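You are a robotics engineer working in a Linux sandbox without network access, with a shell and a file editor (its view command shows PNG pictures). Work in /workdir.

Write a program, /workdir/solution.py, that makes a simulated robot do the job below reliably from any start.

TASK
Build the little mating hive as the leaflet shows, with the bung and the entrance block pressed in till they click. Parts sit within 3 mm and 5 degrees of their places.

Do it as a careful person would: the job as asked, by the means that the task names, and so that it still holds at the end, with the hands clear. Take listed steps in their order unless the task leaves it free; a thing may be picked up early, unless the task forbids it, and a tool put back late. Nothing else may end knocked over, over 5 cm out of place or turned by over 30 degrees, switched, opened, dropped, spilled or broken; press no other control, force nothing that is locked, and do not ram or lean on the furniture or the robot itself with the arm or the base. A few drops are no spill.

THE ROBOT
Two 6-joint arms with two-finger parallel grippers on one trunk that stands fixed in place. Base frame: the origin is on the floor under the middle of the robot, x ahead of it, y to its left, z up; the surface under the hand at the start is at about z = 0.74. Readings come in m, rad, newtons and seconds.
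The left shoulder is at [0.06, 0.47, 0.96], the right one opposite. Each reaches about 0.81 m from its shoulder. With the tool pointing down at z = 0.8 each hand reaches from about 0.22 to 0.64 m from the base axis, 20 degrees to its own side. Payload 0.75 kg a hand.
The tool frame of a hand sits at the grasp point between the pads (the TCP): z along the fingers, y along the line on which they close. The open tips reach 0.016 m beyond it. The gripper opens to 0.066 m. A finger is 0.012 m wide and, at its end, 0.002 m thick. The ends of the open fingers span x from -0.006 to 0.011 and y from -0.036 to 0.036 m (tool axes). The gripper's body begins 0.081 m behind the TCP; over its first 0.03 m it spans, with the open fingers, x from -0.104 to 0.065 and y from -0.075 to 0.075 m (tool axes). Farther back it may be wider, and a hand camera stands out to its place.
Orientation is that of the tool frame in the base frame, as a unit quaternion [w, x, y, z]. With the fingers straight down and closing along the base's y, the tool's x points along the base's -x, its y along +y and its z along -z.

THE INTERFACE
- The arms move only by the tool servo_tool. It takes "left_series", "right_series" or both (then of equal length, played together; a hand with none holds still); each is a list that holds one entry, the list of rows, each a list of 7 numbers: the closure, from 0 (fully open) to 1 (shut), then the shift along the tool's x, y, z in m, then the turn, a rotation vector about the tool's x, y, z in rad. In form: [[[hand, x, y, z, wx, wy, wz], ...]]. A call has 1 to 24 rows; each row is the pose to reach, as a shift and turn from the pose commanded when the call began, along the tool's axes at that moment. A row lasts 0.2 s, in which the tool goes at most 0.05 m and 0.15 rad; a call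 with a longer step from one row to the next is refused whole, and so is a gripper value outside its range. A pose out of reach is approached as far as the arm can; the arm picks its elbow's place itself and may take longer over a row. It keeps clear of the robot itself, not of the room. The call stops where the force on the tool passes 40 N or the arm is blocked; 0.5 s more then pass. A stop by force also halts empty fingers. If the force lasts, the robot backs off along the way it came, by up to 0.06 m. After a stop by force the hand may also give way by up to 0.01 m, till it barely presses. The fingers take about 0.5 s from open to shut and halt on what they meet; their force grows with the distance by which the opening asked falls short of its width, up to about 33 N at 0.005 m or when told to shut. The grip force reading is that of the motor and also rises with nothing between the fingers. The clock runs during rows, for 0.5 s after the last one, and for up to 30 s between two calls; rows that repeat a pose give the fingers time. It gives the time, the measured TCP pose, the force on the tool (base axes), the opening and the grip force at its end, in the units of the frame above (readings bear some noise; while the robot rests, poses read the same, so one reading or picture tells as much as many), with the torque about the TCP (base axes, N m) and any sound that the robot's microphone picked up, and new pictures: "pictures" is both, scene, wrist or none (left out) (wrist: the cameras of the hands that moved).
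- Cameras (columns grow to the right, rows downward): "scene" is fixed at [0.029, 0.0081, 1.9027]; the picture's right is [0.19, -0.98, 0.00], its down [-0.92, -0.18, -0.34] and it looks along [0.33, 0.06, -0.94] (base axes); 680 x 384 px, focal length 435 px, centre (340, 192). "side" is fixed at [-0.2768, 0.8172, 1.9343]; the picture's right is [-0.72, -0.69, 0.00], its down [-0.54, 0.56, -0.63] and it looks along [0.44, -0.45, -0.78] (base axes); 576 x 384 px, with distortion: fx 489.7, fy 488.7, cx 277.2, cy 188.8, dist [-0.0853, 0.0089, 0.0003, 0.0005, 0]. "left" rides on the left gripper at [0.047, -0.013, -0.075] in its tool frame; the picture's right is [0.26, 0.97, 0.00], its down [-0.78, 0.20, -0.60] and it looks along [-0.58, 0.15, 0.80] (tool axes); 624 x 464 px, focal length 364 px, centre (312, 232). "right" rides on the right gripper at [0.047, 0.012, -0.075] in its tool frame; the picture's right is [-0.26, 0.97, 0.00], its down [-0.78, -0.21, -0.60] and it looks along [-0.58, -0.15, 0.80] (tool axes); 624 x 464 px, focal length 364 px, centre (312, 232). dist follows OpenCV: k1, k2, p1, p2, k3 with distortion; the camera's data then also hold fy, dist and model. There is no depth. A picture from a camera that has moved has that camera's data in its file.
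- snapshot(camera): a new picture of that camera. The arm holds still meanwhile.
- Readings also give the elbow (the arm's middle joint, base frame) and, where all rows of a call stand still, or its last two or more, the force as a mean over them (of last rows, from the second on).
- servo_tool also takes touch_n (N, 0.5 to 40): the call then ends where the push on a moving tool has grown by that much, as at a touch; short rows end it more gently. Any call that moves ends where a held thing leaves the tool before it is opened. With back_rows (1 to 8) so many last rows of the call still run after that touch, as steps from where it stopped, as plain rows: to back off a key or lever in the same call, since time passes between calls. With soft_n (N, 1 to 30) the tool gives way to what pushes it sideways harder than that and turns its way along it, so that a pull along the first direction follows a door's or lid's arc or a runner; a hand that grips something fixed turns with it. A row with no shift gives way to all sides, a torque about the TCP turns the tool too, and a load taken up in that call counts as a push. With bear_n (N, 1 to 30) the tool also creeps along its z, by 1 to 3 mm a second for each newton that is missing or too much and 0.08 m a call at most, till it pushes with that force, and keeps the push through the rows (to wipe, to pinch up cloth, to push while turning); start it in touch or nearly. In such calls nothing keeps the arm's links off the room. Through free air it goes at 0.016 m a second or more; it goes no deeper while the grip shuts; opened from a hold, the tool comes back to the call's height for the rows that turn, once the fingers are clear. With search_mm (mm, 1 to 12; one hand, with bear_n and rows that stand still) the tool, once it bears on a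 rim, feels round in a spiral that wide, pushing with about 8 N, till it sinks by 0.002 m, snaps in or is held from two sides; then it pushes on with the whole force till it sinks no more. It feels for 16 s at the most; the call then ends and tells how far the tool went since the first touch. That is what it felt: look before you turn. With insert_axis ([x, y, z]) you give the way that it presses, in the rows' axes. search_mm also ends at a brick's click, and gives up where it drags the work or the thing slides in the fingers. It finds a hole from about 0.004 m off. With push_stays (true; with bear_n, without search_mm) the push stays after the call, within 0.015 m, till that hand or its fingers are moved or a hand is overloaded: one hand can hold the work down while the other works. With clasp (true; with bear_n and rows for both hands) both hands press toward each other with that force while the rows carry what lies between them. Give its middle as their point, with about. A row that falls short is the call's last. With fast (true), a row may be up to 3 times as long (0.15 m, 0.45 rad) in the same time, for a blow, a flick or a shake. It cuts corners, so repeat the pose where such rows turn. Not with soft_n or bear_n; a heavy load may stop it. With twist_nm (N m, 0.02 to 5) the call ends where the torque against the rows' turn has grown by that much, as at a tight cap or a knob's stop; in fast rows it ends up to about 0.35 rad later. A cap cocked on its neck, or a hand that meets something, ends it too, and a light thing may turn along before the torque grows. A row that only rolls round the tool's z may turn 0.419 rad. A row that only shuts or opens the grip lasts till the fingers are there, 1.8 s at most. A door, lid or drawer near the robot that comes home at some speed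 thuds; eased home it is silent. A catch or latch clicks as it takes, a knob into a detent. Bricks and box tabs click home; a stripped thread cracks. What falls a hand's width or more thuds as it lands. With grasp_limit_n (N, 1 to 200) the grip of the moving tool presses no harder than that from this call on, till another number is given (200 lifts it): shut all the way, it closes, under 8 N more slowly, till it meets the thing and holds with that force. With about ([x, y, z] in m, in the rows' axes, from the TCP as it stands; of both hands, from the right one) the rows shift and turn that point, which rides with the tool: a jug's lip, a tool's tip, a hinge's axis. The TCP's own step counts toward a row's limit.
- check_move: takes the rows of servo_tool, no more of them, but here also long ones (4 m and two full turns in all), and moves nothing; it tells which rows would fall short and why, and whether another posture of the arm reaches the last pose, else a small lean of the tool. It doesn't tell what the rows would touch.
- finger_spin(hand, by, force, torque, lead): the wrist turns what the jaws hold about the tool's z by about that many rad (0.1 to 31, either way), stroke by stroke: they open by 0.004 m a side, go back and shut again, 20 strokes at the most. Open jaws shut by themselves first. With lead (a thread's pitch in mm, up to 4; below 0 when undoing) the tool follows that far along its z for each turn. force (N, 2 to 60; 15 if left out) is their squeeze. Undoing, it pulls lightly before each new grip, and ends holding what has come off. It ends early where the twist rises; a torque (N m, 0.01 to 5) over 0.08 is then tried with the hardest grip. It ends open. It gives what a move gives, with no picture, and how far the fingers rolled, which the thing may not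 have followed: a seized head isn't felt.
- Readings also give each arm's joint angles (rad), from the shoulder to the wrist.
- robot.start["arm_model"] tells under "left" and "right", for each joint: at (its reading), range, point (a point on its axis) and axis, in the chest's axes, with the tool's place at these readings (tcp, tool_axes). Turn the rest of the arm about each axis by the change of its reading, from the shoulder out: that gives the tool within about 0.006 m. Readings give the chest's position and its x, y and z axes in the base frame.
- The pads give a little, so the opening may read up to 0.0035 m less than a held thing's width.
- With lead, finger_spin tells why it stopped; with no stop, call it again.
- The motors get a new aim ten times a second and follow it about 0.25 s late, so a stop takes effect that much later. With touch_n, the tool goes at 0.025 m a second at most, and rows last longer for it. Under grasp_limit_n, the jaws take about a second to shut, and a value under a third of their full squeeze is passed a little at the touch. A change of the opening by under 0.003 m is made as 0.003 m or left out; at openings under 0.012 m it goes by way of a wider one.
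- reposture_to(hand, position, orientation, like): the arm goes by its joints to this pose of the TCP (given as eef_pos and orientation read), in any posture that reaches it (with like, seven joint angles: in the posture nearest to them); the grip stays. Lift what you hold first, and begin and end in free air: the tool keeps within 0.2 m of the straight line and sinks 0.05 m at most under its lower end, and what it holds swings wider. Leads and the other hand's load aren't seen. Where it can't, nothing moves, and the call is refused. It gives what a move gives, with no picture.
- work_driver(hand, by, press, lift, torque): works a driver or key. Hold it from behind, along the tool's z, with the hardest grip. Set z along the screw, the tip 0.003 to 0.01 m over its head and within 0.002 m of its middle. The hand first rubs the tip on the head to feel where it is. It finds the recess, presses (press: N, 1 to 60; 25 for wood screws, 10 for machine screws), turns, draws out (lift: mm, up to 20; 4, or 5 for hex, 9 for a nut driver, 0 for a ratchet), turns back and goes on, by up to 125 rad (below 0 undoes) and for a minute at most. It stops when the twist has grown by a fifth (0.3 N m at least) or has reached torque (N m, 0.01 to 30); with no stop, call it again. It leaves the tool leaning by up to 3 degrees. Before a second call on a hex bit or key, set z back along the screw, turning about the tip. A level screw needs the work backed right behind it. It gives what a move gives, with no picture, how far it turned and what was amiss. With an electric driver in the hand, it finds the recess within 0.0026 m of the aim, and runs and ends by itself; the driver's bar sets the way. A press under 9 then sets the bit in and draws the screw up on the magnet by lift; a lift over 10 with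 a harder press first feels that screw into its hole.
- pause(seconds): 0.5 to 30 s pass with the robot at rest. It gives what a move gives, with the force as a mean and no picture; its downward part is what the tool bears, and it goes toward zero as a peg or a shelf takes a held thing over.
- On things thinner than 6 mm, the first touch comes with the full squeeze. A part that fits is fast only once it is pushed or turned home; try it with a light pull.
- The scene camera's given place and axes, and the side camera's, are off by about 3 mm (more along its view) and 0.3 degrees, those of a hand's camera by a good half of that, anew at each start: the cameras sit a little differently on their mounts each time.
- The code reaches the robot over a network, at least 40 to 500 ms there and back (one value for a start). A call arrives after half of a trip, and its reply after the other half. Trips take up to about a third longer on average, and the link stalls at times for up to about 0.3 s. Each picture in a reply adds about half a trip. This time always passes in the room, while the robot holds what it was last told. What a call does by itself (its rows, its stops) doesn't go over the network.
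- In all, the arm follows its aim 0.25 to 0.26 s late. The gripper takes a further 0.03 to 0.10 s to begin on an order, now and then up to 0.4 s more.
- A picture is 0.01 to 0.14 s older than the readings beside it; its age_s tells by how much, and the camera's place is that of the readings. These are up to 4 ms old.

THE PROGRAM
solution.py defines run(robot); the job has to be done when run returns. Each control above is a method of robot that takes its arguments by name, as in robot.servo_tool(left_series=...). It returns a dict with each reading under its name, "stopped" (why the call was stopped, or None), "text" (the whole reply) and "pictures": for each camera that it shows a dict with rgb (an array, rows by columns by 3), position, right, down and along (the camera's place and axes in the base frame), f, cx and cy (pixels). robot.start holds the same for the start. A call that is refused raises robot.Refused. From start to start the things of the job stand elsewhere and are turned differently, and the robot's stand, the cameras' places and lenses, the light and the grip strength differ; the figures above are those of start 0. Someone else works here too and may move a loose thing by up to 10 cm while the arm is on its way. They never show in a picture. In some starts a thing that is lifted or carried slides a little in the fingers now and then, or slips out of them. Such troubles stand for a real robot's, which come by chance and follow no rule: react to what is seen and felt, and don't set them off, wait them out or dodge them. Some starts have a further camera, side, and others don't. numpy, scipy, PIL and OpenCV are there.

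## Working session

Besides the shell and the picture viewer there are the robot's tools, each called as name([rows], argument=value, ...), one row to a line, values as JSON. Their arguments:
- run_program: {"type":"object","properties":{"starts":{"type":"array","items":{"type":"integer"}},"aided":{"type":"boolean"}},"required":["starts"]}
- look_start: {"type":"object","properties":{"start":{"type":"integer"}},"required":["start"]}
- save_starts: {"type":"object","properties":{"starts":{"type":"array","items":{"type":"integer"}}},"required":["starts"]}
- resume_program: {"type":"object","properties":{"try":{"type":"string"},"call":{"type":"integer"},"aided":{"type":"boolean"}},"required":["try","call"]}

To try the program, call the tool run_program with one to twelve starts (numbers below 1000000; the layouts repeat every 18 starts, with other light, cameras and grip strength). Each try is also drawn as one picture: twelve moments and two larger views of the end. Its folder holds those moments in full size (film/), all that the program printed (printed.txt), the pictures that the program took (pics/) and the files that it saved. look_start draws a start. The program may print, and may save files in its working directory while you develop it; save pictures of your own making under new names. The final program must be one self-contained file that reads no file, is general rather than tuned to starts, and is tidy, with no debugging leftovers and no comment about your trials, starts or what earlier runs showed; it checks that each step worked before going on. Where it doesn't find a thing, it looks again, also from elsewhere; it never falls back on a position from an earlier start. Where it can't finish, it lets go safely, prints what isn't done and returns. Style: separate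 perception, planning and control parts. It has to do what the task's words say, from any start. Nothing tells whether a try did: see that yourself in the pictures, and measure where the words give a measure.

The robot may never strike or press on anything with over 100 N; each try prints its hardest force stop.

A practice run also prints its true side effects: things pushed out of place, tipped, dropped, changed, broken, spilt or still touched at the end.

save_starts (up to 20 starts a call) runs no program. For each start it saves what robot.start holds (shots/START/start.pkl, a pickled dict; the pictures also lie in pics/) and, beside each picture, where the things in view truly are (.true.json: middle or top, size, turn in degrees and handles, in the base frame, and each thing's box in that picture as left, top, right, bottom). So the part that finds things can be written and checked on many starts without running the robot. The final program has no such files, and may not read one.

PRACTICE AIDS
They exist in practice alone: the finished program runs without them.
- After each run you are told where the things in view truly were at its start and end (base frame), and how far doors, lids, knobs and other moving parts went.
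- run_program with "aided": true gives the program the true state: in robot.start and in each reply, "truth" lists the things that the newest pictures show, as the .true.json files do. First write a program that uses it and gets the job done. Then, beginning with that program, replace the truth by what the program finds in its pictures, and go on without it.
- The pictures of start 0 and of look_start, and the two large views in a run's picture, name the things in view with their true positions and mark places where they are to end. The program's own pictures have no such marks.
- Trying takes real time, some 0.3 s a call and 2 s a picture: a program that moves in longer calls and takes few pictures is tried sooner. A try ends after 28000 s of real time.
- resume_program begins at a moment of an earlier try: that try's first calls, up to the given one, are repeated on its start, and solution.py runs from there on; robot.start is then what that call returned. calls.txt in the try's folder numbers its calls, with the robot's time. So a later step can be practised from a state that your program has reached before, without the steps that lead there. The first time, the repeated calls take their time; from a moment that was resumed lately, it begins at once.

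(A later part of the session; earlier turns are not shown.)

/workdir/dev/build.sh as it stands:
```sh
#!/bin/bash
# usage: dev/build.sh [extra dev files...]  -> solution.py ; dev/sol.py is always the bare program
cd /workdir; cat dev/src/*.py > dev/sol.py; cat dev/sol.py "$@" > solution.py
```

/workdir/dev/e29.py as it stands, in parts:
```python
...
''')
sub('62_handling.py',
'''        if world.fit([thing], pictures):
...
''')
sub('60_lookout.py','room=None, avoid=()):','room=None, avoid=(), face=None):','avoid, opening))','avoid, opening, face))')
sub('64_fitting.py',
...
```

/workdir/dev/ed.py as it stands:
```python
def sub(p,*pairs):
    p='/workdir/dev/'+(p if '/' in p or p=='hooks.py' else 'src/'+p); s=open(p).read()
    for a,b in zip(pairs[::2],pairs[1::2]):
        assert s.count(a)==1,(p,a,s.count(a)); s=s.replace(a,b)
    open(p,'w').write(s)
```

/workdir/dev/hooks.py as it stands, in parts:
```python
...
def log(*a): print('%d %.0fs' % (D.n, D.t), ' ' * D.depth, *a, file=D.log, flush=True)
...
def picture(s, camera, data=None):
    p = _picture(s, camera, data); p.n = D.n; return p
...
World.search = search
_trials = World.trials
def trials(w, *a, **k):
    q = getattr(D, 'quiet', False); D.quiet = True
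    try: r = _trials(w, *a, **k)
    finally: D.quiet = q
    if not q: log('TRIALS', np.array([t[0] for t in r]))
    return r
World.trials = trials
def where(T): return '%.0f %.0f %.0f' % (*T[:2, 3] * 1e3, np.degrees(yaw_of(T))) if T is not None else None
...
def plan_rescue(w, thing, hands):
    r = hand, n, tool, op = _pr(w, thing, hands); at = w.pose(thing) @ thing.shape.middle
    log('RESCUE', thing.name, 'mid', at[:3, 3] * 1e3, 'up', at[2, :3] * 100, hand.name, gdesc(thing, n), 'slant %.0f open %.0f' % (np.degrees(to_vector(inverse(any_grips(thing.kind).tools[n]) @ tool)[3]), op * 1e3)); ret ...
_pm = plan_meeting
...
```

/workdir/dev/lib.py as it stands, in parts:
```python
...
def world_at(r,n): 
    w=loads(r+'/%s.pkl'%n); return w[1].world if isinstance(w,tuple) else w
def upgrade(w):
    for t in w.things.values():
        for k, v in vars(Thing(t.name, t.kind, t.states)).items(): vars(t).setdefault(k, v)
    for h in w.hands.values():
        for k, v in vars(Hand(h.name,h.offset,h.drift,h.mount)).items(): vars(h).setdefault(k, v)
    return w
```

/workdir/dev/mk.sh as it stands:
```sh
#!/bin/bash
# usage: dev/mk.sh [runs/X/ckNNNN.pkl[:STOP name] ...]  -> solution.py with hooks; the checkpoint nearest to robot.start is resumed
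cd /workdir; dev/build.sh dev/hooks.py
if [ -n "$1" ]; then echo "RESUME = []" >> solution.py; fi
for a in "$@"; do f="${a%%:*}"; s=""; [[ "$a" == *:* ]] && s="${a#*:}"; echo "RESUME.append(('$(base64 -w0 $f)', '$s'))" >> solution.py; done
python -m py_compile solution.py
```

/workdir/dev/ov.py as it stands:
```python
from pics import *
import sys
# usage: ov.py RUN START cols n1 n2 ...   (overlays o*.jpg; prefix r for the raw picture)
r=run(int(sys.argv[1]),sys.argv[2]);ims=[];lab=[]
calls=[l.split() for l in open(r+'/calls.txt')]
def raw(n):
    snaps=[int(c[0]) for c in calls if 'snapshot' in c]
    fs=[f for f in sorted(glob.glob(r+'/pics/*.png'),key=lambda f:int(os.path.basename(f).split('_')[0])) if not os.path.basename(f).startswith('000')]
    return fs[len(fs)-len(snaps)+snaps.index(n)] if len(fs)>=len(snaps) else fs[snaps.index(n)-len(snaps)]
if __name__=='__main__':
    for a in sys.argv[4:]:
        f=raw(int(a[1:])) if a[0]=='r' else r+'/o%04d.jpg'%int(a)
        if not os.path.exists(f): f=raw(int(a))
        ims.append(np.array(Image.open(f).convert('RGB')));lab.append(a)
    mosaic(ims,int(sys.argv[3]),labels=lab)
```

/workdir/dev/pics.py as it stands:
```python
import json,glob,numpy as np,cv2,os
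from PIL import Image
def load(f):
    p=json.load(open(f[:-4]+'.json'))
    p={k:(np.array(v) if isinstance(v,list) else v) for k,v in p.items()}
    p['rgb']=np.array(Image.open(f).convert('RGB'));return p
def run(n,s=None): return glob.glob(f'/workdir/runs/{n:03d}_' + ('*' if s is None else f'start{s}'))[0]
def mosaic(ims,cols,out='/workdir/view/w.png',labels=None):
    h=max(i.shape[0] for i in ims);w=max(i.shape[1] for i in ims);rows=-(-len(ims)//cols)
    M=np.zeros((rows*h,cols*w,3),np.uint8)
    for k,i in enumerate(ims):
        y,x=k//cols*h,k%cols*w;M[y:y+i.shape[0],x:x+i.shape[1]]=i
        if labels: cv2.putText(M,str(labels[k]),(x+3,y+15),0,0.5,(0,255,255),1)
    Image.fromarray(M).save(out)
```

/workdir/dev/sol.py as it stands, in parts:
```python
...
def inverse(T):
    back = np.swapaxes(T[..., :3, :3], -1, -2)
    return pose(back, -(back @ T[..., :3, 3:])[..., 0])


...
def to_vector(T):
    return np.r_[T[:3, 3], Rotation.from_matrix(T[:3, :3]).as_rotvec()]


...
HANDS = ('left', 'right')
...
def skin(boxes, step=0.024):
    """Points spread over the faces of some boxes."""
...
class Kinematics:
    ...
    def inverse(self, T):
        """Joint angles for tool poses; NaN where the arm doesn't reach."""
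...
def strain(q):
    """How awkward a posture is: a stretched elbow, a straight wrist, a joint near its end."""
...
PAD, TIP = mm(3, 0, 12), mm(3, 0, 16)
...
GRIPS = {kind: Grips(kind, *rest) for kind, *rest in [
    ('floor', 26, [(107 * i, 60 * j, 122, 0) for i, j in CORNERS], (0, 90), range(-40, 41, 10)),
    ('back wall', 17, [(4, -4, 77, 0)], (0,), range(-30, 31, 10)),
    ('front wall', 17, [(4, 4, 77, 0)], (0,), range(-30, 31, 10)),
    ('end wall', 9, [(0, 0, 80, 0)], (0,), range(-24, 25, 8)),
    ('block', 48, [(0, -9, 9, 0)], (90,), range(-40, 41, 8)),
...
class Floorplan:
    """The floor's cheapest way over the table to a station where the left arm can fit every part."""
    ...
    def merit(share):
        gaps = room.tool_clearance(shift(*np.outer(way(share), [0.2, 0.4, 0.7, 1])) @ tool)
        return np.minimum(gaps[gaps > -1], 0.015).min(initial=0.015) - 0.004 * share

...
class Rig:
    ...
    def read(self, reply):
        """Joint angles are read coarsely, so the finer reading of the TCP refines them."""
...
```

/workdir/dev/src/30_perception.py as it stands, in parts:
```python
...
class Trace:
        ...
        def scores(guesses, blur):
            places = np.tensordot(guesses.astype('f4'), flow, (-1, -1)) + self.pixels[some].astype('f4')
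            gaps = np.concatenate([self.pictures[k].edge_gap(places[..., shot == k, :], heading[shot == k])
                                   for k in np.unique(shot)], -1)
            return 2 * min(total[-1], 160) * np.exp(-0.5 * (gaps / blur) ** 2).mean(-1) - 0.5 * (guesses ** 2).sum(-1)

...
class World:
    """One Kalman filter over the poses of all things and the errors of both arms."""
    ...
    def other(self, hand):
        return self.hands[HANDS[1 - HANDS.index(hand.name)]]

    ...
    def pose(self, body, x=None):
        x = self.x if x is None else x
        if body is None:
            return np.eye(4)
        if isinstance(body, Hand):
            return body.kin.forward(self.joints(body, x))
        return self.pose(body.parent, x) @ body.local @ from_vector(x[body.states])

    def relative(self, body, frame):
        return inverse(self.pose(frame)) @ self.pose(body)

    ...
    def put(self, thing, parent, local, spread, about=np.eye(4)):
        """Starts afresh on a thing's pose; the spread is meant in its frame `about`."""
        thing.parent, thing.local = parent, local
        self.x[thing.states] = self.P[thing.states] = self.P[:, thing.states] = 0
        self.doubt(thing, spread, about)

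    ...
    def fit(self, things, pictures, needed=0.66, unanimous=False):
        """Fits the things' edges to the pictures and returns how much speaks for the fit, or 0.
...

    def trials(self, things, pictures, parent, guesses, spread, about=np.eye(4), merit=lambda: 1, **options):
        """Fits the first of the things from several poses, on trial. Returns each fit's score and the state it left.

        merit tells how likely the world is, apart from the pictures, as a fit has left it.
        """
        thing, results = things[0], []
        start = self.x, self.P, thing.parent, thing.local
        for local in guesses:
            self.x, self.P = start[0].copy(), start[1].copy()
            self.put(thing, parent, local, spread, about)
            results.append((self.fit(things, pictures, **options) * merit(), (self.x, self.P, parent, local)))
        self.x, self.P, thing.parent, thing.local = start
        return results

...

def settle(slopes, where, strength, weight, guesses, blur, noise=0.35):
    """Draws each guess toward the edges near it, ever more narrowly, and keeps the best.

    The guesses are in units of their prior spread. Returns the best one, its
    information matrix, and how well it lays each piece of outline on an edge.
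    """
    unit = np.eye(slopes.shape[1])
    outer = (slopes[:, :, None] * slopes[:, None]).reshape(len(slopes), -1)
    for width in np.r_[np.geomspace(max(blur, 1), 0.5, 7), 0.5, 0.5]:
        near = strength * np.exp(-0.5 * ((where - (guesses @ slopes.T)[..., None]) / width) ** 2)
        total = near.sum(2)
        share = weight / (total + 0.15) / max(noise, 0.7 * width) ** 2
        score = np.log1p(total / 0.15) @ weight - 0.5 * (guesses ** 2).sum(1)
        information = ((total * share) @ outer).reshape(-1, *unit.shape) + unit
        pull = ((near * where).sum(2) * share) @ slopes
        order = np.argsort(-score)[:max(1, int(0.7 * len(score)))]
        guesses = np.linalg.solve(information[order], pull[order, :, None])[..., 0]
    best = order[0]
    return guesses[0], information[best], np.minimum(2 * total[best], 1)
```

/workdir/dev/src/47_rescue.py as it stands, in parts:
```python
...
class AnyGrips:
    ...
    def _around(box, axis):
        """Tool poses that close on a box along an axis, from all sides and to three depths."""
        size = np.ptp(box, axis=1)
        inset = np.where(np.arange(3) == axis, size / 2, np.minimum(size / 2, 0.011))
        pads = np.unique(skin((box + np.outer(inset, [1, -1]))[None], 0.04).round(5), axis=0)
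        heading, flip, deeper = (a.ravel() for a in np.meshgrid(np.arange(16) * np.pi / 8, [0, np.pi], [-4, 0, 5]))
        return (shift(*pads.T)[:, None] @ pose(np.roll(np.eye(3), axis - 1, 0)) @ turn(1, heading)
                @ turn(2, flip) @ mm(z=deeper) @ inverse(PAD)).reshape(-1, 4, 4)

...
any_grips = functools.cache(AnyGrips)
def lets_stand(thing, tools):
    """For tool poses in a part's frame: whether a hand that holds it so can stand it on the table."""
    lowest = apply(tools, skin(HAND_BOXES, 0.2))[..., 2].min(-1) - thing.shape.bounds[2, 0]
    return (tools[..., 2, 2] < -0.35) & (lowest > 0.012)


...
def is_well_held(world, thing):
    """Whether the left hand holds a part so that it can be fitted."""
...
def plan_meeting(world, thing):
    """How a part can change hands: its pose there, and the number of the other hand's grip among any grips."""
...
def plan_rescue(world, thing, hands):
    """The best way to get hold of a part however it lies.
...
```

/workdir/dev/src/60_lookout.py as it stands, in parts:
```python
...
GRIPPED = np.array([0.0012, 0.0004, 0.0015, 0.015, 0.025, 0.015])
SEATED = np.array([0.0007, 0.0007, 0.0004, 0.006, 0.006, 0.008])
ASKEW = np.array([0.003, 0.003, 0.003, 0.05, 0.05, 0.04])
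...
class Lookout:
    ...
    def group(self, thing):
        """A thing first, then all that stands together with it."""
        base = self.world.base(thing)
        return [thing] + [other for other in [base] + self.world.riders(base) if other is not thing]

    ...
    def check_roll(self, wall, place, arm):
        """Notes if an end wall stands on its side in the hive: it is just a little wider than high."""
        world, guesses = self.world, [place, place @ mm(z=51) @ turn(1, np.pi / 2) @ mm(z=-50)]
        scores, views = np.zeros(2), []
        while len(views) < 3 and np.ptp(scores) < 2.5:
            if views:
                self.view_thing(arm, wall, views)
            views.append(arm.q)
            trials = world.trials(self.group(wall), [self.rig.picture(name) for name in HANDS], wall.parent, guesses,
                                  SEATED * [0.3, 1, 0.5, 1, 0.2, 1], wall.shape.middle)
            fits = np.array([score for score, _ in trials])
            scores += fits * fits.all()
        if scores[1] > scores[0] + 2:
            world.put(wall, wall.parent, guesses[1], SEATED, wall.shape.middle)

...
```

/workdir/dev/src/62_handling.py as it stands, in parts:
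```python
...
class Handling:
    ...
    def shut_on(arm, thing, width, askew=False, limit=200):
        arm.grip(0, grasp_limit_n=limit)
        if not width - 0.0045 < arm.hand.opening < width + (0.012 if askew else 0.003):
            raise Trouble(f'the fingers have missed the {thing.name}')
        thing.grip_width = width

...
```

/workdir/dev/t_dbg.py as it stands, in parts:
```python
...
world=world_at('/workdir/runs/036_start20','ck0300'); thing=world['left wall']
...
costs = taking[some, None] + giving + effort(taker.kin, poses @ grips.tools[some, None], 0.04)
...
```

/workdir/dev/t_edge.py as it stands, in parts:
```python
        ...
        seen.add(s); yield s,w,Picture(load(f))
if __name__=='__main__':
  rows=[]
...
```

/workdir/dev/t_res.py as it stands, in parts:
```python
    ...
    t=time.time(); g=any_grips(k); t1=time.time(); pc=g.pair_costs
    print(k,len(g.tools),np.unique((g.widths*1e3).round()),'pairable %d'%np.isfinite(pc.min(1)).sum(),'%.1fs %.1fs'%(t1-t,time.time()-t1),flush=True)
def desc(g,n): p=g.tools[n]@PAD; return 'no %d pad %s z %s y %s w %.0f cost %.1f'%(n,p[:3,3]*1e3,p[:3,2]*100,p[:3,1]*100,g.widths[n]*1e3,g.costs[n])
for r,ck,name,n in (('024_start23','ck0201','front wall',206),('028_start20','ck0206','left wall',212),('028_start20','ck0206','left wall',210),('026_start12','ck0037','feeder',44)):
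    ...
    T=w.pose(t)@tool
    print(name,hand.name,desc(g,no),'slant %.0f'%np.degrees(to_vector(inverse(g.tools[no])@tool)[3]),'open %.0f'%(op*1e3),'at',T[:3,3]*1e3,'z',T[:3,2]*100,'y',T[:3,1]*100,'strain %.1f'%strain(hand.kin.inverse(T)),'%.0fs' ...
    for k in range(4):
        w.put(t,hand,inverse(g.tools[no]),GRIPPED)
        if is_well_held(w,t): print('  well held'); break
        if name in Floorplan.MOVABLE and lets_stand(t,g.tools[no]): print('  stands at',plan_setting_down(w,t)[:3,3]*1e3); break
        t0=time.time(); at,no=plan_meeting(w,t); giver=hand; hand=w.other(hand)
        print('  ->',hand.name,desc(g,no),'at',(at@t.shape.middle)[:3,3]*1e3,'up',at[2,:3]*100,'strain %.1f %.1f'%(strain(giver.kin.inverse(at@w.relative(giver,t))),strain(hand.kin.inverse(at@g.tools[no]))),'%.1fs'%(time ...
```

```bash
cd /workdir/dev; cat > /tmp/e4.py <<'EOF'
from ed import sub
sub('60_lookout.py','''            trials = world.trials(self.group(wall), [self.rig.picture(name) for name in HANDS], wall.parent, guesses,
                                  SEATED * [0.3, 1, 0.5, 1, 0.2, 1], wall.shape.middle)
            fits = np.array([score for score, _ in trials])
''','''            pictures = [self.rig.picture(name) for name in HANDS]
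            fits = np.array([world.trial(self.group(wall), pictures, wall.parent, guess, SNUG, inverse(guess) @ place)[0]
                             for guess in guesses])
''','''SEATED = np''','''SNUG = np.array([0.0004, 0.0007, 0.00015, 0.006, 0.001, 0.008])
SEATED = np''')
s=open('src/30_perception.py').read()
a=s.index('    def trials(self'); b=s.index('def settle(slopes')
s=s[:a]+'''    def trial(self, things, pictures, parent, guess, spread, about=np.eye(4), merit=lambda: 1, **options):
        """Fits the first of the things from a pose and takes the fit back. Returns its score and the state it left.

        merit tells how likely the world is, apart from the pictures, as the fit has left it.
        """
        thing = things[0]
        start = self.x.copy(), self.P.copy(), thing.parent, thing.local
        self.put(thing, parent, guess, spread, about)
        result = self.fit(things, pictures, **options) * merit(), (self.x, self.P, parent, guess)
        self.x, self.P, thing.parent, thing.local = start
        return result

    def search(self, things, pictures, parent, guesses, *arguments, **options):
        """Tries the first of the things at several poses and keeps the best fit, if there is one."""
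        trials = (self.trial(things, pictures, parent, guess, *arguments, **options) for guess in guesses)
        score, state = max(trials, key=lambda trial: trial[0], default=(0.0, None))
        if score:
            self.x, self.P, things[0].parent, things[0].local = state
        return score


'''+s[b:]
open('src/30_perception.py','w').write(s)
s=open('hooks.py').read()
s=s.replace("_trials = World.trials","_trials = World.trial").replace("World.trials = trials","World.trial = trials").replace("log('TRIALS', np.array([t[0] for t in r]))","log('TRIAL %.1f' % r[0])")
open('hooks.py','w').write(s)
EOF
PYTHONPATH=. python /tmp/e4.py; cd ..; dev/mk.sh 'runs/030_start56/ck0199.pkl:front wall' 'runs/030_start47/ck0177.pkl:left wall' 'runs/028_start20/ck0206.pkl:right wall' 'runs/024_start23/ck0201.pkl:block' 'runs/026_start12/ck0037.pkl:back wall'
```

```text
(no output)
```

resume_program(try="030_start56", call=199)

```text
start 56: the program ran to its end; ended at 681 s after 137 calls; force stops 0; side effects: none; picture: runs/041_start56/film.png
truly, at the start (base frame, m): hive floor middle [0.571, 0.095, 0.81], turned -100.0 degrees; blue back wall middle [0.621, 0.446, 0.798], turned -83.0 degrees; white end wall middle [0.505, 0.5, 0.798], turned -83.0 degrees; white end wall middle [0.523, 0.365, 0.798], turned -83.0 degrees; yellow front wall middle [0.573, 0.44, 0.798], turned -83.0 degrees; green feeder middle [0.357, 0.05, 0.788], turned 7.0 degrees; white queen excluder middle [0.346, -0.271, 0.801], turned -94.0 degrees; small comb frame middle [0.358, -0.083, 0.805], turned -94.0 degrees; small comb frame middle [0.355, -0.13, 0.805], turned -94.0 degrees; small comb frame middle [0.352, -0.177, 0.805], turned -94.0 degrees; small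 comb frame middle [0.349, -0.224, 0.805], turned -94.0 degrees; crown board middle [0.389, 0.488, 0.751], turned -89.0 degrees; red hive roof middle [0.594, -0.253, 0.763], turned 76.0 degrees; red entrance block middle [0.416, 0.308, 0.748], turned -90.0 degrees; feed hole bung middle [0.512, 0.272, 0.751], turned -98.0 degrees; comb holder middle [0.352, -0.177, 0.788], turned -94.0 degrees
truly, at the end (base frame, m): hive floor middle [0.396, 0.2, 0.81], turned -163.0 degrees; blue back wall middle [0.416, 0.133, 0.806], turned -163.0 degrees; white end wall middle [0.502, 0.217, 0.806], turned -73.0 degrees; white end wall middle [0.299, 0.155, 0.806], turned -73.0 degrees; yellow front wall middle [0.571, 0.44, 0.798], turned -83.0 degrees; green feeder middle [0.463, 0.662, 0.788], turned -121.0 degrees; white queen excluder middle [0.346, -0.271, 0.801], turned -94.0 degrees; small comb frame middle [0.358, -0.083, 0.805], turned -94.0 degrees; small comb frame middle [0.355, -0.13, 0.805], turned -94.0 degrees; small comb frame middle [0.352, -0.177, 0.805], turned -94.0 degrees; small comb frame middle [0.349, -0.224, 0.805], turned -94.0 degrees; crown board middle [0.389, 0.488, 0.751], turned -89.0 degrees; red hive roof middle [0.594, -0.253, 0.763], turned 76.0 degrees; red entrance block middle [0.303, 0.322, 0.748], turned 150.0 degrees; feed hole bung middle [0.303, 0.662, 0.751], turned 142.0 degrees
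the right wall is not in its place.
Not done: front wall, block, feeder, excluder, frame 1, frame 2, frame 3, frame 4, crown, bung, roof.
```

```bash
cd /workdir; grep -E "TRIAL|TROUBLE|RESCUE|close err|pass_on|check_roll|DONE|!!" runs/041_start56/log.txt | cut -c1-170 | sed 's/  */ /g' | head -40
```

```text
212 430s close err [-0.2 0.8 -0.1 4.2 -1.3 0. ] lean 0 pad [ 0. 0. 80.] q [ 28 61 142 0 112 -115] width 8.0
240 469s check_roll right wall left
242 469s TRIAL 205.0
242 469s TRIAL 207.0
245 475s TRIAL 259.0
245 475s TRIAL 259.2
248 480s TRIAL 239.0
248 480s TRIAL 246.2
248 480s TROUBLE in build the right wall is not in its place
255 501s RESCUE right wall mid [298.9 154.1 806.6] up [-100. 0. -0.1] left no 74/14 pad [-35. 0. 50.] z [1. 0. 0.] y [0. 1. 0.] w 9 slant 0 open 24
257 519s RESCUE right wall mid [298.8 154. 806.7] up [-100. -0.1 -0.1] left no 74/14 pad [-35. 0. 50.] z [1. 0. 0.] y [0. 1. 0.] w 9 slant 0 open 24
263 532s close err [ 0.9 -0.1 -0.9 1.5 1.9 -2.4] lean 90 pad [-35. 0. 50.] q [ 92 33 185 0 96 -35] width 8.0
266 537s pass_on right wall
281 566s close err [ 1. -0.9 -0.9 0.6 0.5 -1.2] lean 45 pad [36.5 0. 46.5] q [ 130 21 179 -73 56 -211] width 8.0
283 569s pass_on right wall
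299 614s close err [-0.8 0.1 -0.6 -1. -5.9 -0.1] lean 16 pad [ 0. 0. 80.] q [106 27 139 0 119 1] width 8.0
327 654s check_roll right wall left
329 654s TRIAL 235.8
329 654s TRIAL 236.3
332 662s TRIAL 268.7
332 662s TRIAL 261.1
332 662s DONE right wall [ 0. 0.2 -0.1] misfit 0.10 hive 402 184 -163
```

resume_program(try="030_start47", call=177)

```text
start 47: the program ran to its end; ended at 513 s after 52 calls; force stops 0; side effects: none; picture: runs/042_start47/film.png
truly, at the start (base frame, m): hive floor middle [0.497, 0.069, 0.81], turned 80.0 degrees; blue back wall middle [0.552, 0.459, 0.798], turned -85.0 degrees; white end wall middle [0.439, 0.518, 0.798], turned -85.0 degrees; white end wall middle [0.451, 0.382, 0.798], turned -85.0 degrees; yellow front wall middle [0.505, 0.455, 0.798], turned -85.0 degrees; green feeder middle [0.299, 0.055, 0.788], turned 73.0 degrees; white queen excluder middle [0.289, -0.354, 0.801], turned -96.0 degrees; small comb frame middle [0.31, -0.167, 0.805], turned -96.0 degrees; small comb frame middle [0.305, -0.214, 0.805], turned -96.0 degrees; small comb frame middle [0.3, -0.26, 0.805], turned -96.0 degrees; small comb frame middle [0.294, -0.307, 0.805], turned -96.0 degrees; crown board middle [0.317, 0.404, 0.751], turned -87.0 degrees; red hive roof middle [0.492, -0.301, 0.763], turned 84.0 degrees; red entrance block middle [0.276, 0.223, 0.748], turned -91.0 degrees; feed hole bung middle [0.296, 0.161, 0.751], turned 16.0 degrees; comb holder middle [0.3, -0.26, 0.788], turned -96.0 degrees
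truly, at the end (base frame, m): hive floor middle [0.333, 0.165, 0.81], turned 177.0 degrees; blue back wall middle [0.329, 0.095, 0.806], turned 177.0 degrees; white end wall middle [0.439, 0.518, 0.798], turned -85.0 degrees; white end wall middle [0.451, 0.382, 0.798], turned -85.0 degrees; yellow front wall middle [0.505, 0.455, 0.798], turned -85.0 degrees; green feeder middle [0.42, 0.636, 0.788], turned -90.0 degrees; white queen excluder middle [0.289, -0.354, 0.801], turned -96.0 degrees; small comb frame middle [0.31, -0.167, 0.805], turned -96.0 degrees; small comb frame middle [0.305, -0.214, 0.805], turned -96.0 degrees; small comb frame middle [0.3, -0.26, 0.805], turned -96.0 degrees; small comb frame middle [0.294, -0.307, 0.805], turned -96.0 degrees; crown board middle [0.317, 0.404, 0.751], turned -87.0 degrees; red hive roof middle [0.492, -0.301, 0.763], turned 84.0 degrees; red entrance block middle [0.298, 0.592, 0.748], turned 29.0 degrees; feed hole bung middle [0.276, -0.028, 0.751], turned -14.0 degrees
Not done: left wall, right wall, front wall, block, feeder, excluder, frame 1, frame 2, frame 3, frame 4, crown, bung, roof.
```

resume_program(try="028_start20", call=206)

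```text
start 20: the program ran to its end; ended at 730 s after 140 calls; force stops 0; side effects: none; picture: runs/043_start20/film.png
truly, at the start (base frame, m): hive floor middle [0.571, 0.094, 0.81], turned -100.0 degrees; blue back wall middle [0.621, 0.446, 0.798], turned -83.0 degrees; white end wall middle [0.505, 0.5, 0.798], turned -83.0 degrees; white end wall middle [0.523, 0.365, 0.798], turned -83.0 degrees; yellow front wall middle [0.574, 0.44, 0.798], turned -83.0 degrees; green feeder middle [0.357, 0.05, 0.788], turned 7.0 degrees; white queen excluder middle [0.346, -0.271, 0.801], turned -94.0 degrees; small comb frame middle [0.358, -0.083, 0.805], turned -94.0 degrees; small comb frame middle [0.355, -0.13, 0.805], turned -94.0 degrees; small comb frame middle [0.352, -0.177, 0.805], turned -94.0 degrees; small comb frame middle [0.349, -0.224, 0.805], turned -94.0 degrees; crown board middle [0.389, 0.488, 0.751], turned -89.0 degrees; red hive roof middle [0.594, -0.253, 0.763], turned 76.0 degrees; red entrance block middle [0.416, 0.308, 0.748], turned -90.0 degrees; feed hole bung middle [0.512, 0.271, 0.751], turned -98.0 degrees; comb holder middle [0.352, -0.177, 0.788], turned -94.0 degrees
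truly, at the end (base frame, m): hive floor middle [0.401, 0.22, 0.81], turned -179.0 degrees; blue back wall middle [0.401, 0.15, 0.806], turned -179.0 degrees; white end wall middle [0.508, 0.206, 0.806], turned -89.0 degrees; white end wall middle [0.536, 0.334, 0.798], turned -82.0 degrees; yellow front wall middle [0.581, 0.426, 0.798], turned -82.0 degrees; green feeder middle [0.541, 0.64, 0.788], turned 90.0 degrees; white queen excluder middle [0.346, -0.271, 0.801], turned -94.0 degrees; small comb frame middle [0.358, -0.083, 0.805], turned -94.0 degrees; small comb frame middle [0.355, -0.13, 0.805], turned -94.0 degrees; small comb frame middle [0.352, -0.177, 0.805], turned -94.0 degrees; small comb frame middle [0.349, -0.224, 0.805], turned -94.0 degrees; crown board middle [0.389, 0.488, 0.751], turned -89.0 degrees; red hive roof middle [0.594, -0.253, 0.763], turned 76.0 degrees; red entrance block middle [0.299, 0.365, 0.748], turned 120.0 degrees; feed hole bung middle [0.357, 0.663, 0.751], turned 164.0 degrees
the fingers have missed the left wall.
the left wall was not where it had been.
Not done: right wall, front wall, block, feeder, excluder, frame 1, frame 2, frame 3, frame 4, crown, bung, roof.
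```

```bash
cd /workdir/dev; cat > /tmp/e5.py <<'EOF'
from ed import sub
sub('60_lookout.py','''        scores, views = np.zeros(2), []
        while len(views) < 3 and np.ptp(scores) < 2.5:''','''        lead, views = 0.0, []
        while len(views) < 4 and -2 < lead < 6:''','''            scores += fits * fits.all()
        if scores[1] > scores[0] + 2:''','''            lead += (fits[1] - fits[0]) * fits.all()
        if lead > 3:''')
EOF
PYTHONPATH=. python /tmp/e5.py; cd ..; grep -E "TRIAL|TROUBLE|RESCUE|close err|pass_on|check_roll|DONE|!!" runs/043_start20/log.txt | cut -c1-170 | sed 's/  */ /g' | head -40; dev/mk.sh 'runs/024_start23/ck0201.pkl:block' 'runs/026_start12/ck0037.pkl:back wall'
```

```text
222 442s RESCUE left wall mid [455.6 494.9 761.1] up [ -1.1 -98.7 16. ] left no 98/14 pad [-44. 0. 87.] z [0.9 0. 0.4] y [0. 1. 0.] w 9 slant -42 open 66
224 451s RESCUE left wall mid [455.6 494.9 761.3] up [ -1.2 -98.7 16.2] left no 98/14 pad [-44. 0. 87.] z [0.9 0. 0.4] y [0. 1. 0.] w 9 slant -42 open 66
232 465s close err [ 1.1 -10.5 16.3 -734.5 0.6 -8.4] lean 112 pad [-43.7 0. 87.5] q [ -51 64 195 127 95 -106] width 0.0
232 465s TROUBLE in scoop_up the fingers have missed the left wall
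238 475s RESCUE left wall mid [456. 494.9 761.3] up [ -1. -98.7 16.3] left no 87/14 pad [-44. 0. 50.] z [1. 0. 0.] y [-0. -1. 0.] w 9 slant 42 open 66
244 492s TROUBLE in rescue the left wall was not where it had been
268 569s RESCUE left wall mid [464.4 431.3 760.7] up [ 2.4 -98.9 14.6] left no 125/14 pad [-44. 0. 87.] z [0.9 0. 0.4] y [-0. -1. 0.] w 9 slant 42 open 66
270 576s RESCUE left wall mid [464.4 431.3 760.7] up [ 2.4 -98.9 14.5] left no 98/14 pad [-44. 0. 87.] z [0.9 0. 0.4] y [0. 1. 0.] w 9 slant -42 open 66
276 591s close err [ 0.8 -11.8 18.1 -727.6 3. 0.1] lean 112 pad [-43.7 0. 87.5] q [ -36 57 215 170 80 -120] width 15.4
279 597s pass_on left wall
295 635s close err [ 0.4 -1.1 -0.3 -1.3 -1.5 -3.5] lean 45 pad [36.5 0. 46.5] q [ 91 28 169 61 50 229] width 7.9
297 638s pass_on left wall
311 672s close err [ 0.5 0.4 -1.6 0.1 -5.8 4.4] lean 16 pad [ 0. 0. 80.] q [106 26 141 0 118 1] width 7.9
340 713s check_roll left wall left
342 713s TRIAL 142.3
342 713s TRIAL 134.8
342 713s DONE left wall [ 0.2 0.7 -0. ] misfit 0.27 hive 402 203 -180
```

resume_program(try="024_start23", call=201)

```text
start 23: the program ran to its end; ended at 762 s after 139 calls; force stops 0; side effects: none; picture: runs/044_start23/film.png
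truly, at the start (base frame, m): hive floor middle [0.56, 0.027, 0.81], turned -105.0 degrees; blue back wall middle [0.691, 0.353, 0.798], turned -95.0 degrees; white end wall middle [0.59, 0.431, 0.798], turned -95.0 degrees; white end wall middle [0.577, 0.296, 0.798], turned -95.0 degrees; yellow front wall middle [0.644, 0.358, 0.798], turned -95.0 degrees; green feeder middle [0.353, -0.067, 0.788], turned -70.0 degrees; white queen excluder middle [0.4, -0.416, 0.801], turned -88.0 degrees; small comb frame middle [0.395, -0.228, 0.805], turned -88.0 degrees; small comb frame middle [0.396, -0.275, 0.805], turned -88.0 degrees; small comb frame middle [0.397, -0.322, 0.805], turned -88.0 degrees; small comb frame middle [0.399, -0.369, 0.805], turned -88.0 degrees; crown board middle [0.414, 0.328, 0.751], turned 74.0 degrees; red hive roof middle [0.648, -0.336, 0.763], turned -4.0 degrees; red entrance block middle [0.368, 0.121, 0.748], turned -66.0 degrees; feed hole bung middle [0.323, 0.006, 0.751], turned 77.0 degrees; comb holder middle [0.397, -0.322, 0.788], turned -88.0 degrees
truly, at the end (base frame, m): hive floor middle [0.408, 0.183, 0.81], turned -156.0 degrees; blue back wall middle [0.437, 0.119, 0.806], turned -156.0 degrees; white end wall middle [0.51, 0.214, 0.806], turned 114.0 degrees; white end wall middle [0.317, 0.126, 0.806], turned -66.0 degrees; yellow front wall middle [0.392, 0.22, 0.806], turned -156.0 degrees; green feeder middle [0.353, -0.067, 0.788], turned -70.0 degrees; white queen excluder middle [0.4, -0.416, 0.801], turned -88.0 degrees; small comb frame middle [0.395, -0.228, 0.805], turned -88.0 degrees; small comb frame middle [0.396, -0.275, 0.805], turned -88.0 degrees; small comb frame middle [0.397, -0.322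, 0.805], turned -88.0 degrees; small comb frame middle [0.399, -0.369, 0.805], turned -88.0 degrees; crown board middle [0.418, 0.442, 0.751], turned 91.0 degrees; red hive roof middle [0.648, -0.336, 0.763], turned -4.0 degrees; red entrance block middle [0.299, 0.401, 0.748], turned 91.0 degrees; feed hole bung middle [0.323, 0.006, 0.751], turned 77.0 degrees
out of the left arm's reach.
the fingers have missed the front wall.
Not done: block, feeder, excluder, frame 1, frame 2, frame 3, frame 4, crown, bung, roof.
```

resume_program(try="026_start12", call=37)

```text
start 12: the program ran to its end; ended at 419 s after 105 calls; force stops 0; side effects: none; picture: runs/045_start12/film.png
truly, at the start (base frame, m): hive floor middle [0.487, 0.097, 0.81], turned -76.0 degrees; blue back wall middle [0.491, 0.47, 0.798], turned -89.0 degrees; white end wall middle [0.382, 0.536, 0.798], turned -89.0 degrees; white end wall middle [0.384, 0.4, 0.798], turned -89.0 degrees; yellow front wall middle [0.443, 0.469, 0.798], turned -89.0 degrees; green feeder middle [0.25, -0.048, 0.788], turned -12.0 degrees; white queen excluder middle [0.255, -0.327, 0.801], turned -91.0 degrees; small comb frame middle [0.259, -0.139, 0.805], turned -91.0 degrees; small comb frame middle [0.258, -0.186, 0.805], turned -91.0 degrees; small comb frame middle [0.257, -0.233, 0.805], turned -91.0 degrees; small comb frame middle [0.256, -0.28, 0.805], turned -91.0 degrees; crown board middle [0.265, 0.419, 0.751], turned -80.0 degrees; red hive roof middle [0.471, -0.211, 0.763], turned -86.0 degrees; red entrance block middle [0.319, 0.246, 0.748], turned -88.0 degrees; feed hole bung middle [0.313, 0.1, 0.751], turned -97.0 degrees; comb holder middle [0.257,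 -0.233, 0.788], turned -91.0 degrees
truly, at the end (base frame, m): hive floor middle [0.475, 0.176, 0.81], turned -76.0 degrees; blue back wall middle [0.491, 0.47, 0.798], turned -89.0 degrees; white end wall middle [0.382, 0.536, 0.798], turned -89.0 degrees; white end wall middle [0.384, 0.4, 0.798], turned -89.0 degrees; yellow front wall middle [0.443, 0.469, 0.798], turned -89.0 degrees; green feeder middle [0.336, -0.064, 0.76], turned -178.0 degrees; white queen excluder middle [0.255, -0.327, 0.801], turned -91.0 degrees; small comb frame middle [0.259, -0.139, 0.805], turned -91.0 degrees; small comb frame middle [0.258, -0.186, 0.805], turned -91.0 degrees; small comb frame middle [0.257, -0.233, 0.805], turned -91.0 degrees; small comb frame middle [0.256, -0.28, 0.805], turned -91.0 degrees; crown board middle [0.265, 0.419, 0.751], turned -80.0 degrees; red hive roof middle [0.471, -0.211, 0.763], turned -86.0 degrees; red entrance block middle [0.319, 0.246, 0.748], turned -88.0 degrees; feed hole bung middle [0.313, 0.1, 0.751], turned -97.0 degrees; board holder middle [0.439, 0.469, 0.751], turned -89.0 degrees
the fingers have missed the feeder.
the feeder lies where the fingers cannot get round it.
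the feeder lies where the fingers cannot get round it.
the feeder lies where the fingers cannot get round it.
the feeder lies where the fingers cannot get round it.
the feeder lies where the fingers cannot get round it.
the feeder lies where the fingers cannot get round it.
the feeder lies where the fingers cannot get round it.
Stopping it has been tried often enough
Not done: back wall, left wall, right wall, front wall, block, feeder, excluder, frame 1, frame 2, frame 3, frame 4, crown, bung, roof.
```

```bash
cd /workdir; grep -E "TRIAL|TROUBLE|RESCUE|close err|pass_on|check_roll|DONE|!!" runs/044_start23/log.txt | cut -c1-170 | sed 's/  */ /g' | head -20; echo;  grep -vE "s-FAIL|s-fit" runs/045_start12/log.txt | cut -c1-170 | sed 's/  */ /g' | head -50
```

```text
217 435s RESCUE front wall mid [605.6 355.2 769.3] up [ -0. 100. 0.1] left no 3/14 pad [ 4. 4. 77.] z [ 0.3 0. -0.9] y [-0. -1. -0.] w 17 slant -32 open 66
219 449s RESCUE front wall mid [605.6 355.3 769.3] up [ -0. 100. 0.1] left no 7/14 pad [ 4. 4. 77.] z [ 0. 0. -1.] y [-0. -1. 0.] w 17 slant -32 open 66
225 474s TROUBLE in scoop_up out of the left arm's reach
232 492s RESCUE front wall mid [606.7 354.5 770. ] up [ 0.1 100. -0.3] left no 478/14 pad [-18. 12. 81.] z [ 0.4 -0.9 0. ] y [-0. -0. -1.] w 18 slant -12 open 36
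234 503s RESCUE front wall mid [606.5 354.6 769.8] up [ 0.1 100. -0.1] left no 480/14 pad [14. 12. 81.] z [ 0.4 -0.9 0. ] y [-0. -0. -1.] w 18 slant -12 open 36
239 515s close err [ -0.1 -4.7 2. -211.1 -1.2 3.2] lean 90 pad [14.2 12.2 80.9] q [ 10 70 153 57 77 -191] width 11.2
239 515s TROUBLE in scoop_up the fingers have missed the front wall
259 570s RESCUE front wall mid [607.4 353.7 770.3] up [ 0.1 100. -0.3] left no 477/14 pad [-18. 12. 81.] z [ 0.4 -0.9 0. ] y [0. 0. 1.] w 18 slant 0 open 30
261 580s RESCUE front wall mid [604.7 356. 770.7] up [ 0.3 100. -0.1] left no 476/14 pad [-50. 12. 81.] z [ 0.4 -0.9 0. ] y [-0. -0. -1.] w 18 slant 0 open 30
267 595s close err [ 0.5 0. -0.3 -0.3 5.8 -1.8] lean 90 pad [-50.3 12.2 80.9] q [ -3 81 128 43 112 -184] width 17.2
270 600s pass_on front wall
287 646s close err [-1.7 -0.2 -0.4 0.3 -2. 1. ] lean 135 pad [-13.9 0. 14.5] q [ 120 -33 235 -180 54 186] width 8.5
289 649s pass_on front wall
304 691s close err [-0.7 0.4 -0.1 -0.5 -2.7 0.2] lean 10 pad [ 4. 4. 77.] q [ 53 68 130 146 134 -188] width 16.2
334 744s DONE front wall [-0.1 0. 0.3] misfit 0.12 hive 419 167 -157

37 0s CHECKPOINT floor
37 0s bring_floor
37 0s find_fallen feeder
37 0s find_tumbled feeder
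40 103s sight feeder right
42 122s fit feeder [42] 0.69 chi 5/6 fe0.69x88 
42 122s sight feeder right
44 128s fit feeder [44] 0.89 chi 4/5 fe0.89x46 
44 128s rescue feeder
44 128s RESCUE feeder mid [346.5 -65.4 772.7] up [-93.4 -0.5 35.8] right no 410/10 pad [ 0. -2. 89.] z [ 0. 0.4 -0.9] y [-1. -0. -0.] w 34 slant 32 open 66
44 128s sight feeder right
46 136s fit feeder [46] 0.94 chi 2/5 fe0.94x51 
46 136s RESCUE feeder mid [346.5 -65.4 772.6] up [-93.3 -0.5 35.9] right no 410/10 pad [ 0. -2. 89.] z [ 0. 0.4 -0.9] y [-1. -0. -0.] w 34 slant 32 open 66
46 136s scoop_up right feeder 0.066
49 145s fit feeder [49] 0.69 chi 5/6 fe0.69x85 
51 146s fit feeder [51] 0.67 chi 15/6 fe0.67x106 
55 152s close err [ 0.6 7.2 15.3 561. -0.6 -1.2] lean 23 pad [ 0. -1.5 88.7] q [ 69 97 104 63 146 -79] width 47.2
55 152s TROUBLE in scoop_up the fingers have missed the feeder
55 152s CHECKPOINT recover
55 152s recover
60 165s CHECKPOINT floor
60 165s bring_floor
60 165s rescue feeder
60 165s RESCUE feeder mid [345.8 -65.5 772.9] up [-93.4 -0.6 35.6] right no 411/10 pad [ 0. 0. 85.] z [ 0. 0.4 -0.9] y [-1. -0. -0.] w 34 slant 42 open 66
60 165s sight feeder right
63 175s FAIL feeder [63] 0.33 chi 9/6 fe0.33x85 
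63 175s TROUBLE in rescue the feeder lies where the fingers cannot get round it
63 175s CHECKPOINT recover
63 175s recover
71 198s glance floor 0.59 ~7/-0, rack 0.61 ~0/0, holder 0.60 ~0/-0, block 0.63 ~0/-0, crown 0.47 ~0/-0, bung 0.57 ~0/0, roof 0.80 ~0/0
71 198s calibrate 0.15
71 198s sight floor right
74 210s fit floor [74] 0.87 chi 4/6 fl0.87x426 
74 210s sight floor right
76 215s fit floor [76] 0.93 chi 3/6 fl0.93x347 
76 215s sight floor left
80 228s fit floor [80] 0.95 chi 0/6 fl0.95x351 
80 228s sight floor left
82 232s fit floor [82] 0.93 chi 1/6 fl0.93x377 
82 232s CHECKPOINT floor
82 232s bring_floor
82 232s rescue feeder
82 232s TROUBLE in rescue the feeder lies where the fingers cannot get round it
82 232s CHECKPOINT recover
82 232s recover
85 242s CHECKPOINT floor
85 242s bring_floor
85 242s rescue feeder
85 242s TROUBLE in rescue the feeder lies where the fingers cannot get round it
85 242s CHECKPOINT recover
```

```bash
cd /workdir/dev; python ov.py 45 12 3 42 44 46 49 51 r63
```

```text
(no output)
```

View /workdir/view/w.png

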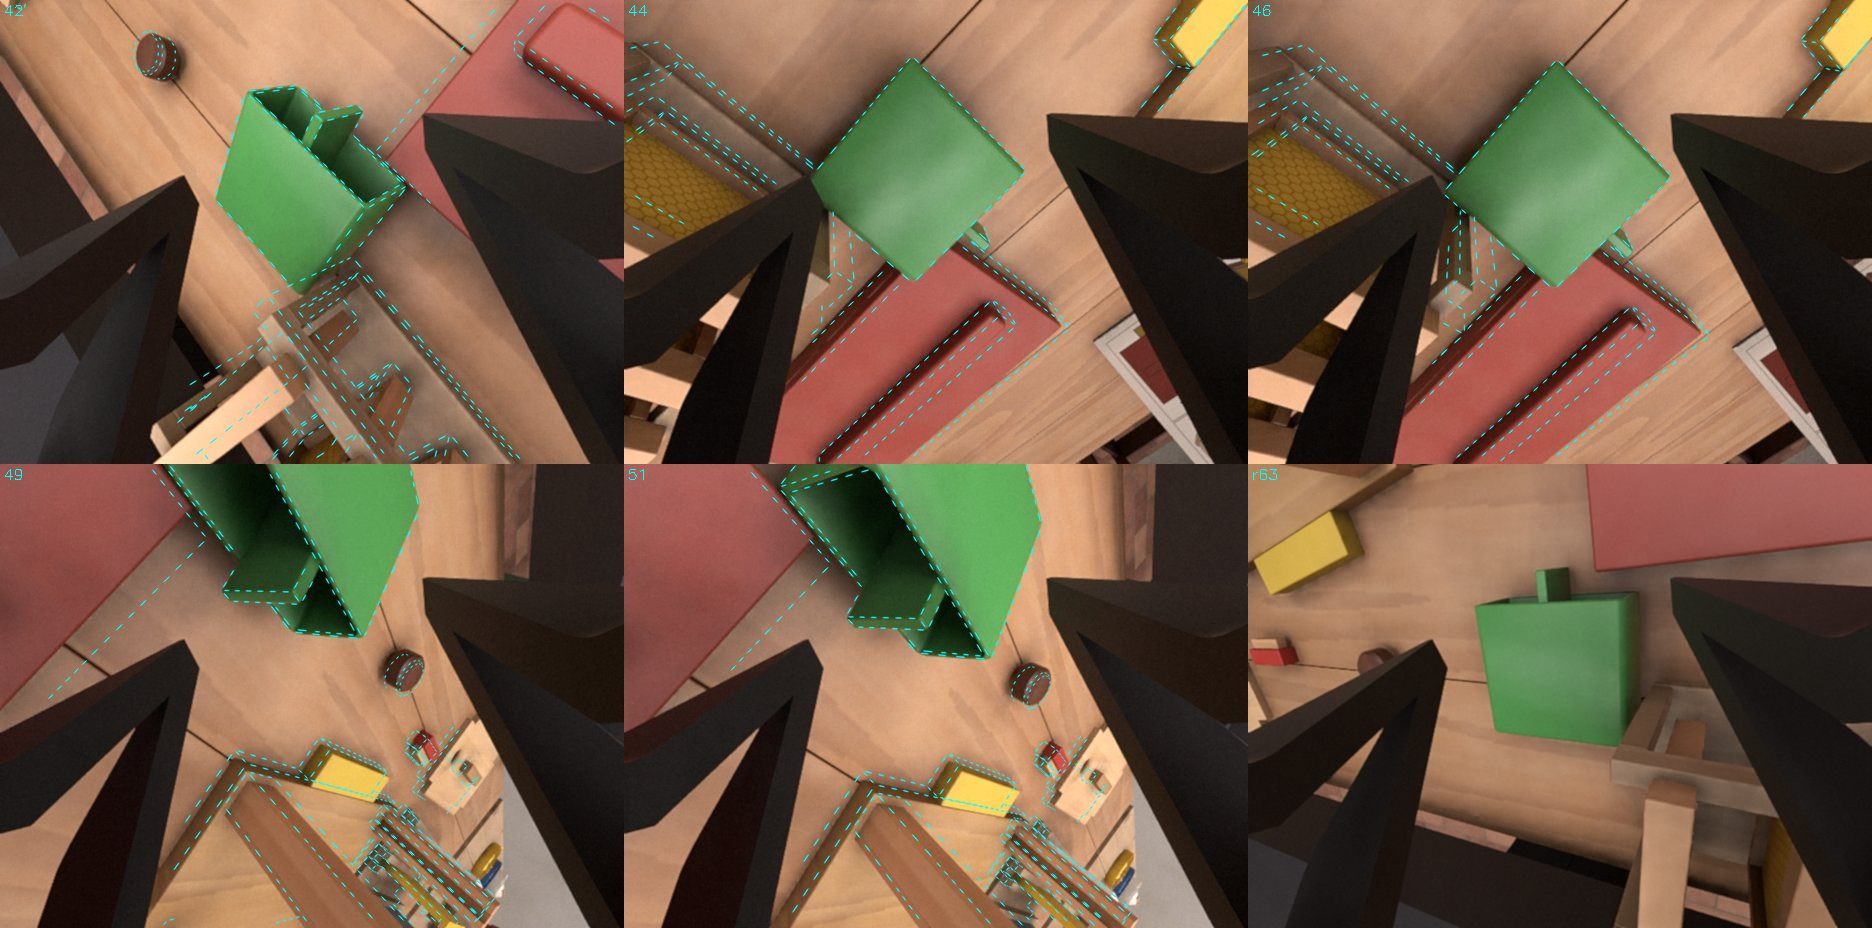

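```bash
cd /workdir/dev; cat > /tmp/e6.py <<'EOF'
from ed import sub
sub('47_rescue.py','''        """Tool poses that close on a box along an axis, from all sides and to three depths."""
        size = np.ptp(box, axis=1)
        inset = np.where(np.arange(3) == axis, size / 2, np.minimum(size / 2, 0.011))
        pads = np.unique(skin((box + np.outer(inset, [1, -1]))[None], 0.04).round(5), axis=0)
        heading, flip, deeper = (a.ravel() for a in np.meshgrid(np.arange(16) * np.pi / 8, [0, np.pi], [-4, 0, 5]))
''','''        """Tool poses that close on a box along an axis, from all sides and to several depths."""
        half = np.ptp(box, axis=1) / 2
        insets = np.where(np.arange(3) == axis, half, np.minimum(half, [[0.005], [0.011]]))
        pads = np.unique(skin(box + insets[..., None] * [1, -1], 0.04).round(5), axis=0)
        heading, flip, deeper = (a.ravel() for a in np.meshgrid(np.arange(16) * np.pi / 8, [0, np.pi], [0, 5]))
''')
sub('62_handling.py','(0.012 if askew else 0.003)','(0.016 if askew else 0.003)')
EOF
PYTHONPATH=. python /tmp/e6.py; cd ..; dev/build.sh; cd dev; cat > t_res2.py <<'EOF'
from lib import *
import time
np.set_printoptions(suppress=True,precision=0,linewidth=200)
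def desc(g,n): p=g.tools[n]@PAD; return 'no %d pad %s z %s y %s w %.0f cost %.1f'%(n,p[:3,3]*1e3,p[:3,2]*100,p[:3,1]*100,g.widths[n]*1e3,g.costs[n])
def chain(w,t):
    g=any_grips(t.kind); t0=time.time(); name=t.name
    try: hand,no,tool,op=plan_rescue(w,t,w.hands.values())
    except Trouble as e: print(name,e); return
    T=w.pose(t)@tool
    print(name,hand.name,desc(g,no),'slant %.0f'%np.degrees(to_vector(inverse(g.tools[no])@tool)[3]),'open %.0f'%(op*1e3),'at',T[:3,3]*1e3,'z',T[:3,2]*100,'strain %.1f'%strain(hand.kin.inverse(T)),'%.0fs'%(time.time()-t0),flush=True)
    for k in range(4):
        w.put(t,hand,inverse(g.tools[no]),GRIPPED)
        if is_well_held(w,t): print('  well held'); break
        if name in Floorplan.MOVABLE and lets_stand(t,g.tools[no]): print('  stands'); break
        t0=time.time()
        try: at,no=plan_meeting(w,t)
        except Trouble as e: print(' ',e); return
        giver=hand; hand=w.other(hand)
        print('  ->',hand.name,desc(g,no),'up',at[2,:3]*100,'strain %.1f %.1f'%(strain(giver.kin.inverse(at@w.relative(giver,t))),strain(hand.kin.inverse(at@g.tools[no]))),'%.1fs'%(time.time()-t0),flush=True)
if __name__=='__main__':
    w=upgrade(world_at('/workdir/runs/045_start12','ck0082')); chain(w,w['feeder'])
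    for k in GRIPS:
        if k=='floor': continue
        t=time.time(); g=any_grips(k); pc=g.pair_costs
        print(k,len(g.tools),'pairable %d'%np.isfinite(pc.min(1)).sum(),'%.1fs'%(time.time()-t),end='; ',flush=True)
EOF
timeout 550 python t_res2.py
```

```text
feeder right no 629 pad [-7.  0. 89.] z [ 92.   0. -38.] y [  0. 100.   0.] w 6 cost 1.0 slant 0 open 24 at [391. -61. 782.] z [-37.  -5. -93.] strain 1.4 8s
  stands
back wall 713 pairable 563 9.1s; front wall 715 pairable 565 8.5s; end wall 606 pairable 432 6.1s; block 1349 pairable 27 3.0s; feeder 670 pairable 372 0.0s; excluder 912 pairable 838 71.2s; frame 1164 pairable 1084 99.8s; crown 1334 pairable 1164 17.9s; bung 1196 pairable 0 1.8s; roof 1142 pairable 1000 111.0s; 
```

```bash
cd /workdir; dev/mk.sh 'runs/045_start12/ck0082.pkl:back wall' 'runs/026_start12/ck0037.pkl:back wall'
```

```text
(no output)
```

resume_program(try="045_start12", call=82)

```text
start 12: the program ran to its end; ended at 594 s after 156 calls; force stops 0; side effects: none; picture: runs/046_start12/film.png
truly, at the start (base frame, m): hive floor middle [0.487, 0.097, 0.81], turned -76.0 degrees; blue back wall middle [0.491, 0.47, 0.798], turned -89.0 degrees; white end wall middle [0.382, 0.536, 0.798], turned -89.0 degrees; white end wall middle [0.384, 0.4, 0.798], turned -89.0 degrees; yellow front wall middle [0.443, 0.469, 0.798], turned -89.0 degrees; green feeder middle [0.25, -0.048, 0.788], turned -12.0 degrees; white queen excluder middle [0.255, -0.327, 0.801], turned -91.0 degrees; small comb frame middle [0.259, -0.139, 0.805], turned -91.0 degrees; small comb frame middle [0.258, -0.186, 0.805], turned -91.0 degrees; small comb frame middle [0.257, -0.233, 0.805], turned -91.0 degrees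; small comb frame middle [0.256, -0.28, 0.805], turned -91.0 degrees; crown board middle [0.265, 0.419, 0.751], turned -80.0 degrees; red hive roof middle [0.471, -0.211, 0.763], turned -86.0 degrees; red entrance block middle [0.319, 0.246, 0.748], turned -88.0 degrees; feed hole bung middle [0.313, 0.1, 0.751], turned -97.0 degrees; comb holder middle [0.257, -0.233, 0.788], turned -91.0 degrees
truly, at the end (base frame, m): hive floor middle [0.339, 0.142, 0.81], turned -178.0 degrees; blue back wall middle [0.491, 0.47, 0.798], turned -89.0 degrees; white end wall middle [0.382, 0.536, 0.798], turned -89.0 degrees; white end wall middle [0.384, 0.4, 0.798], turned -89.0 degrees; yellow front wall middle [0.443, 0.469, 0.798], turned -89.0 degrees; green feeder middle [0.605, 0.456, 0.788], turned 150.0 degrees; white queen excluder middle [0.255, -0.327, 0.801], turned -91.0 degrees; small comb frame middle [0.259, -0.139, 0.805], turned -91.0 degrees; small comb frame middle [0.258, -0.186, 0.805], turned -91.0 degrees; small comb frame middle [0.257, -0.233, 0.805], turned -91.0 degrees; small comb frame middle [0.256, -0.28, 0.805], turned -91.0 degrees; crown board middle [0.265, 0.419, 0.751], turned -80.0 degrees; red hive roof middle [0.471, -0.211, 0.763], turned -86.0 degrees; red entrance block middle [0.599, 0.543, 0.748], turned -180.0 degrees; feed hole bung middle [0.281, 0.579, 0.751], turned 142.0 degrees; board holder middle [0.439, 0.469, 0.751], turned -89.0 degrees
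Not done: back wall, left wall, right wall, front wall, block, feeder, excluder, frame 1, frame 2, frame 3, frame 4, crown, bung, roof.
```

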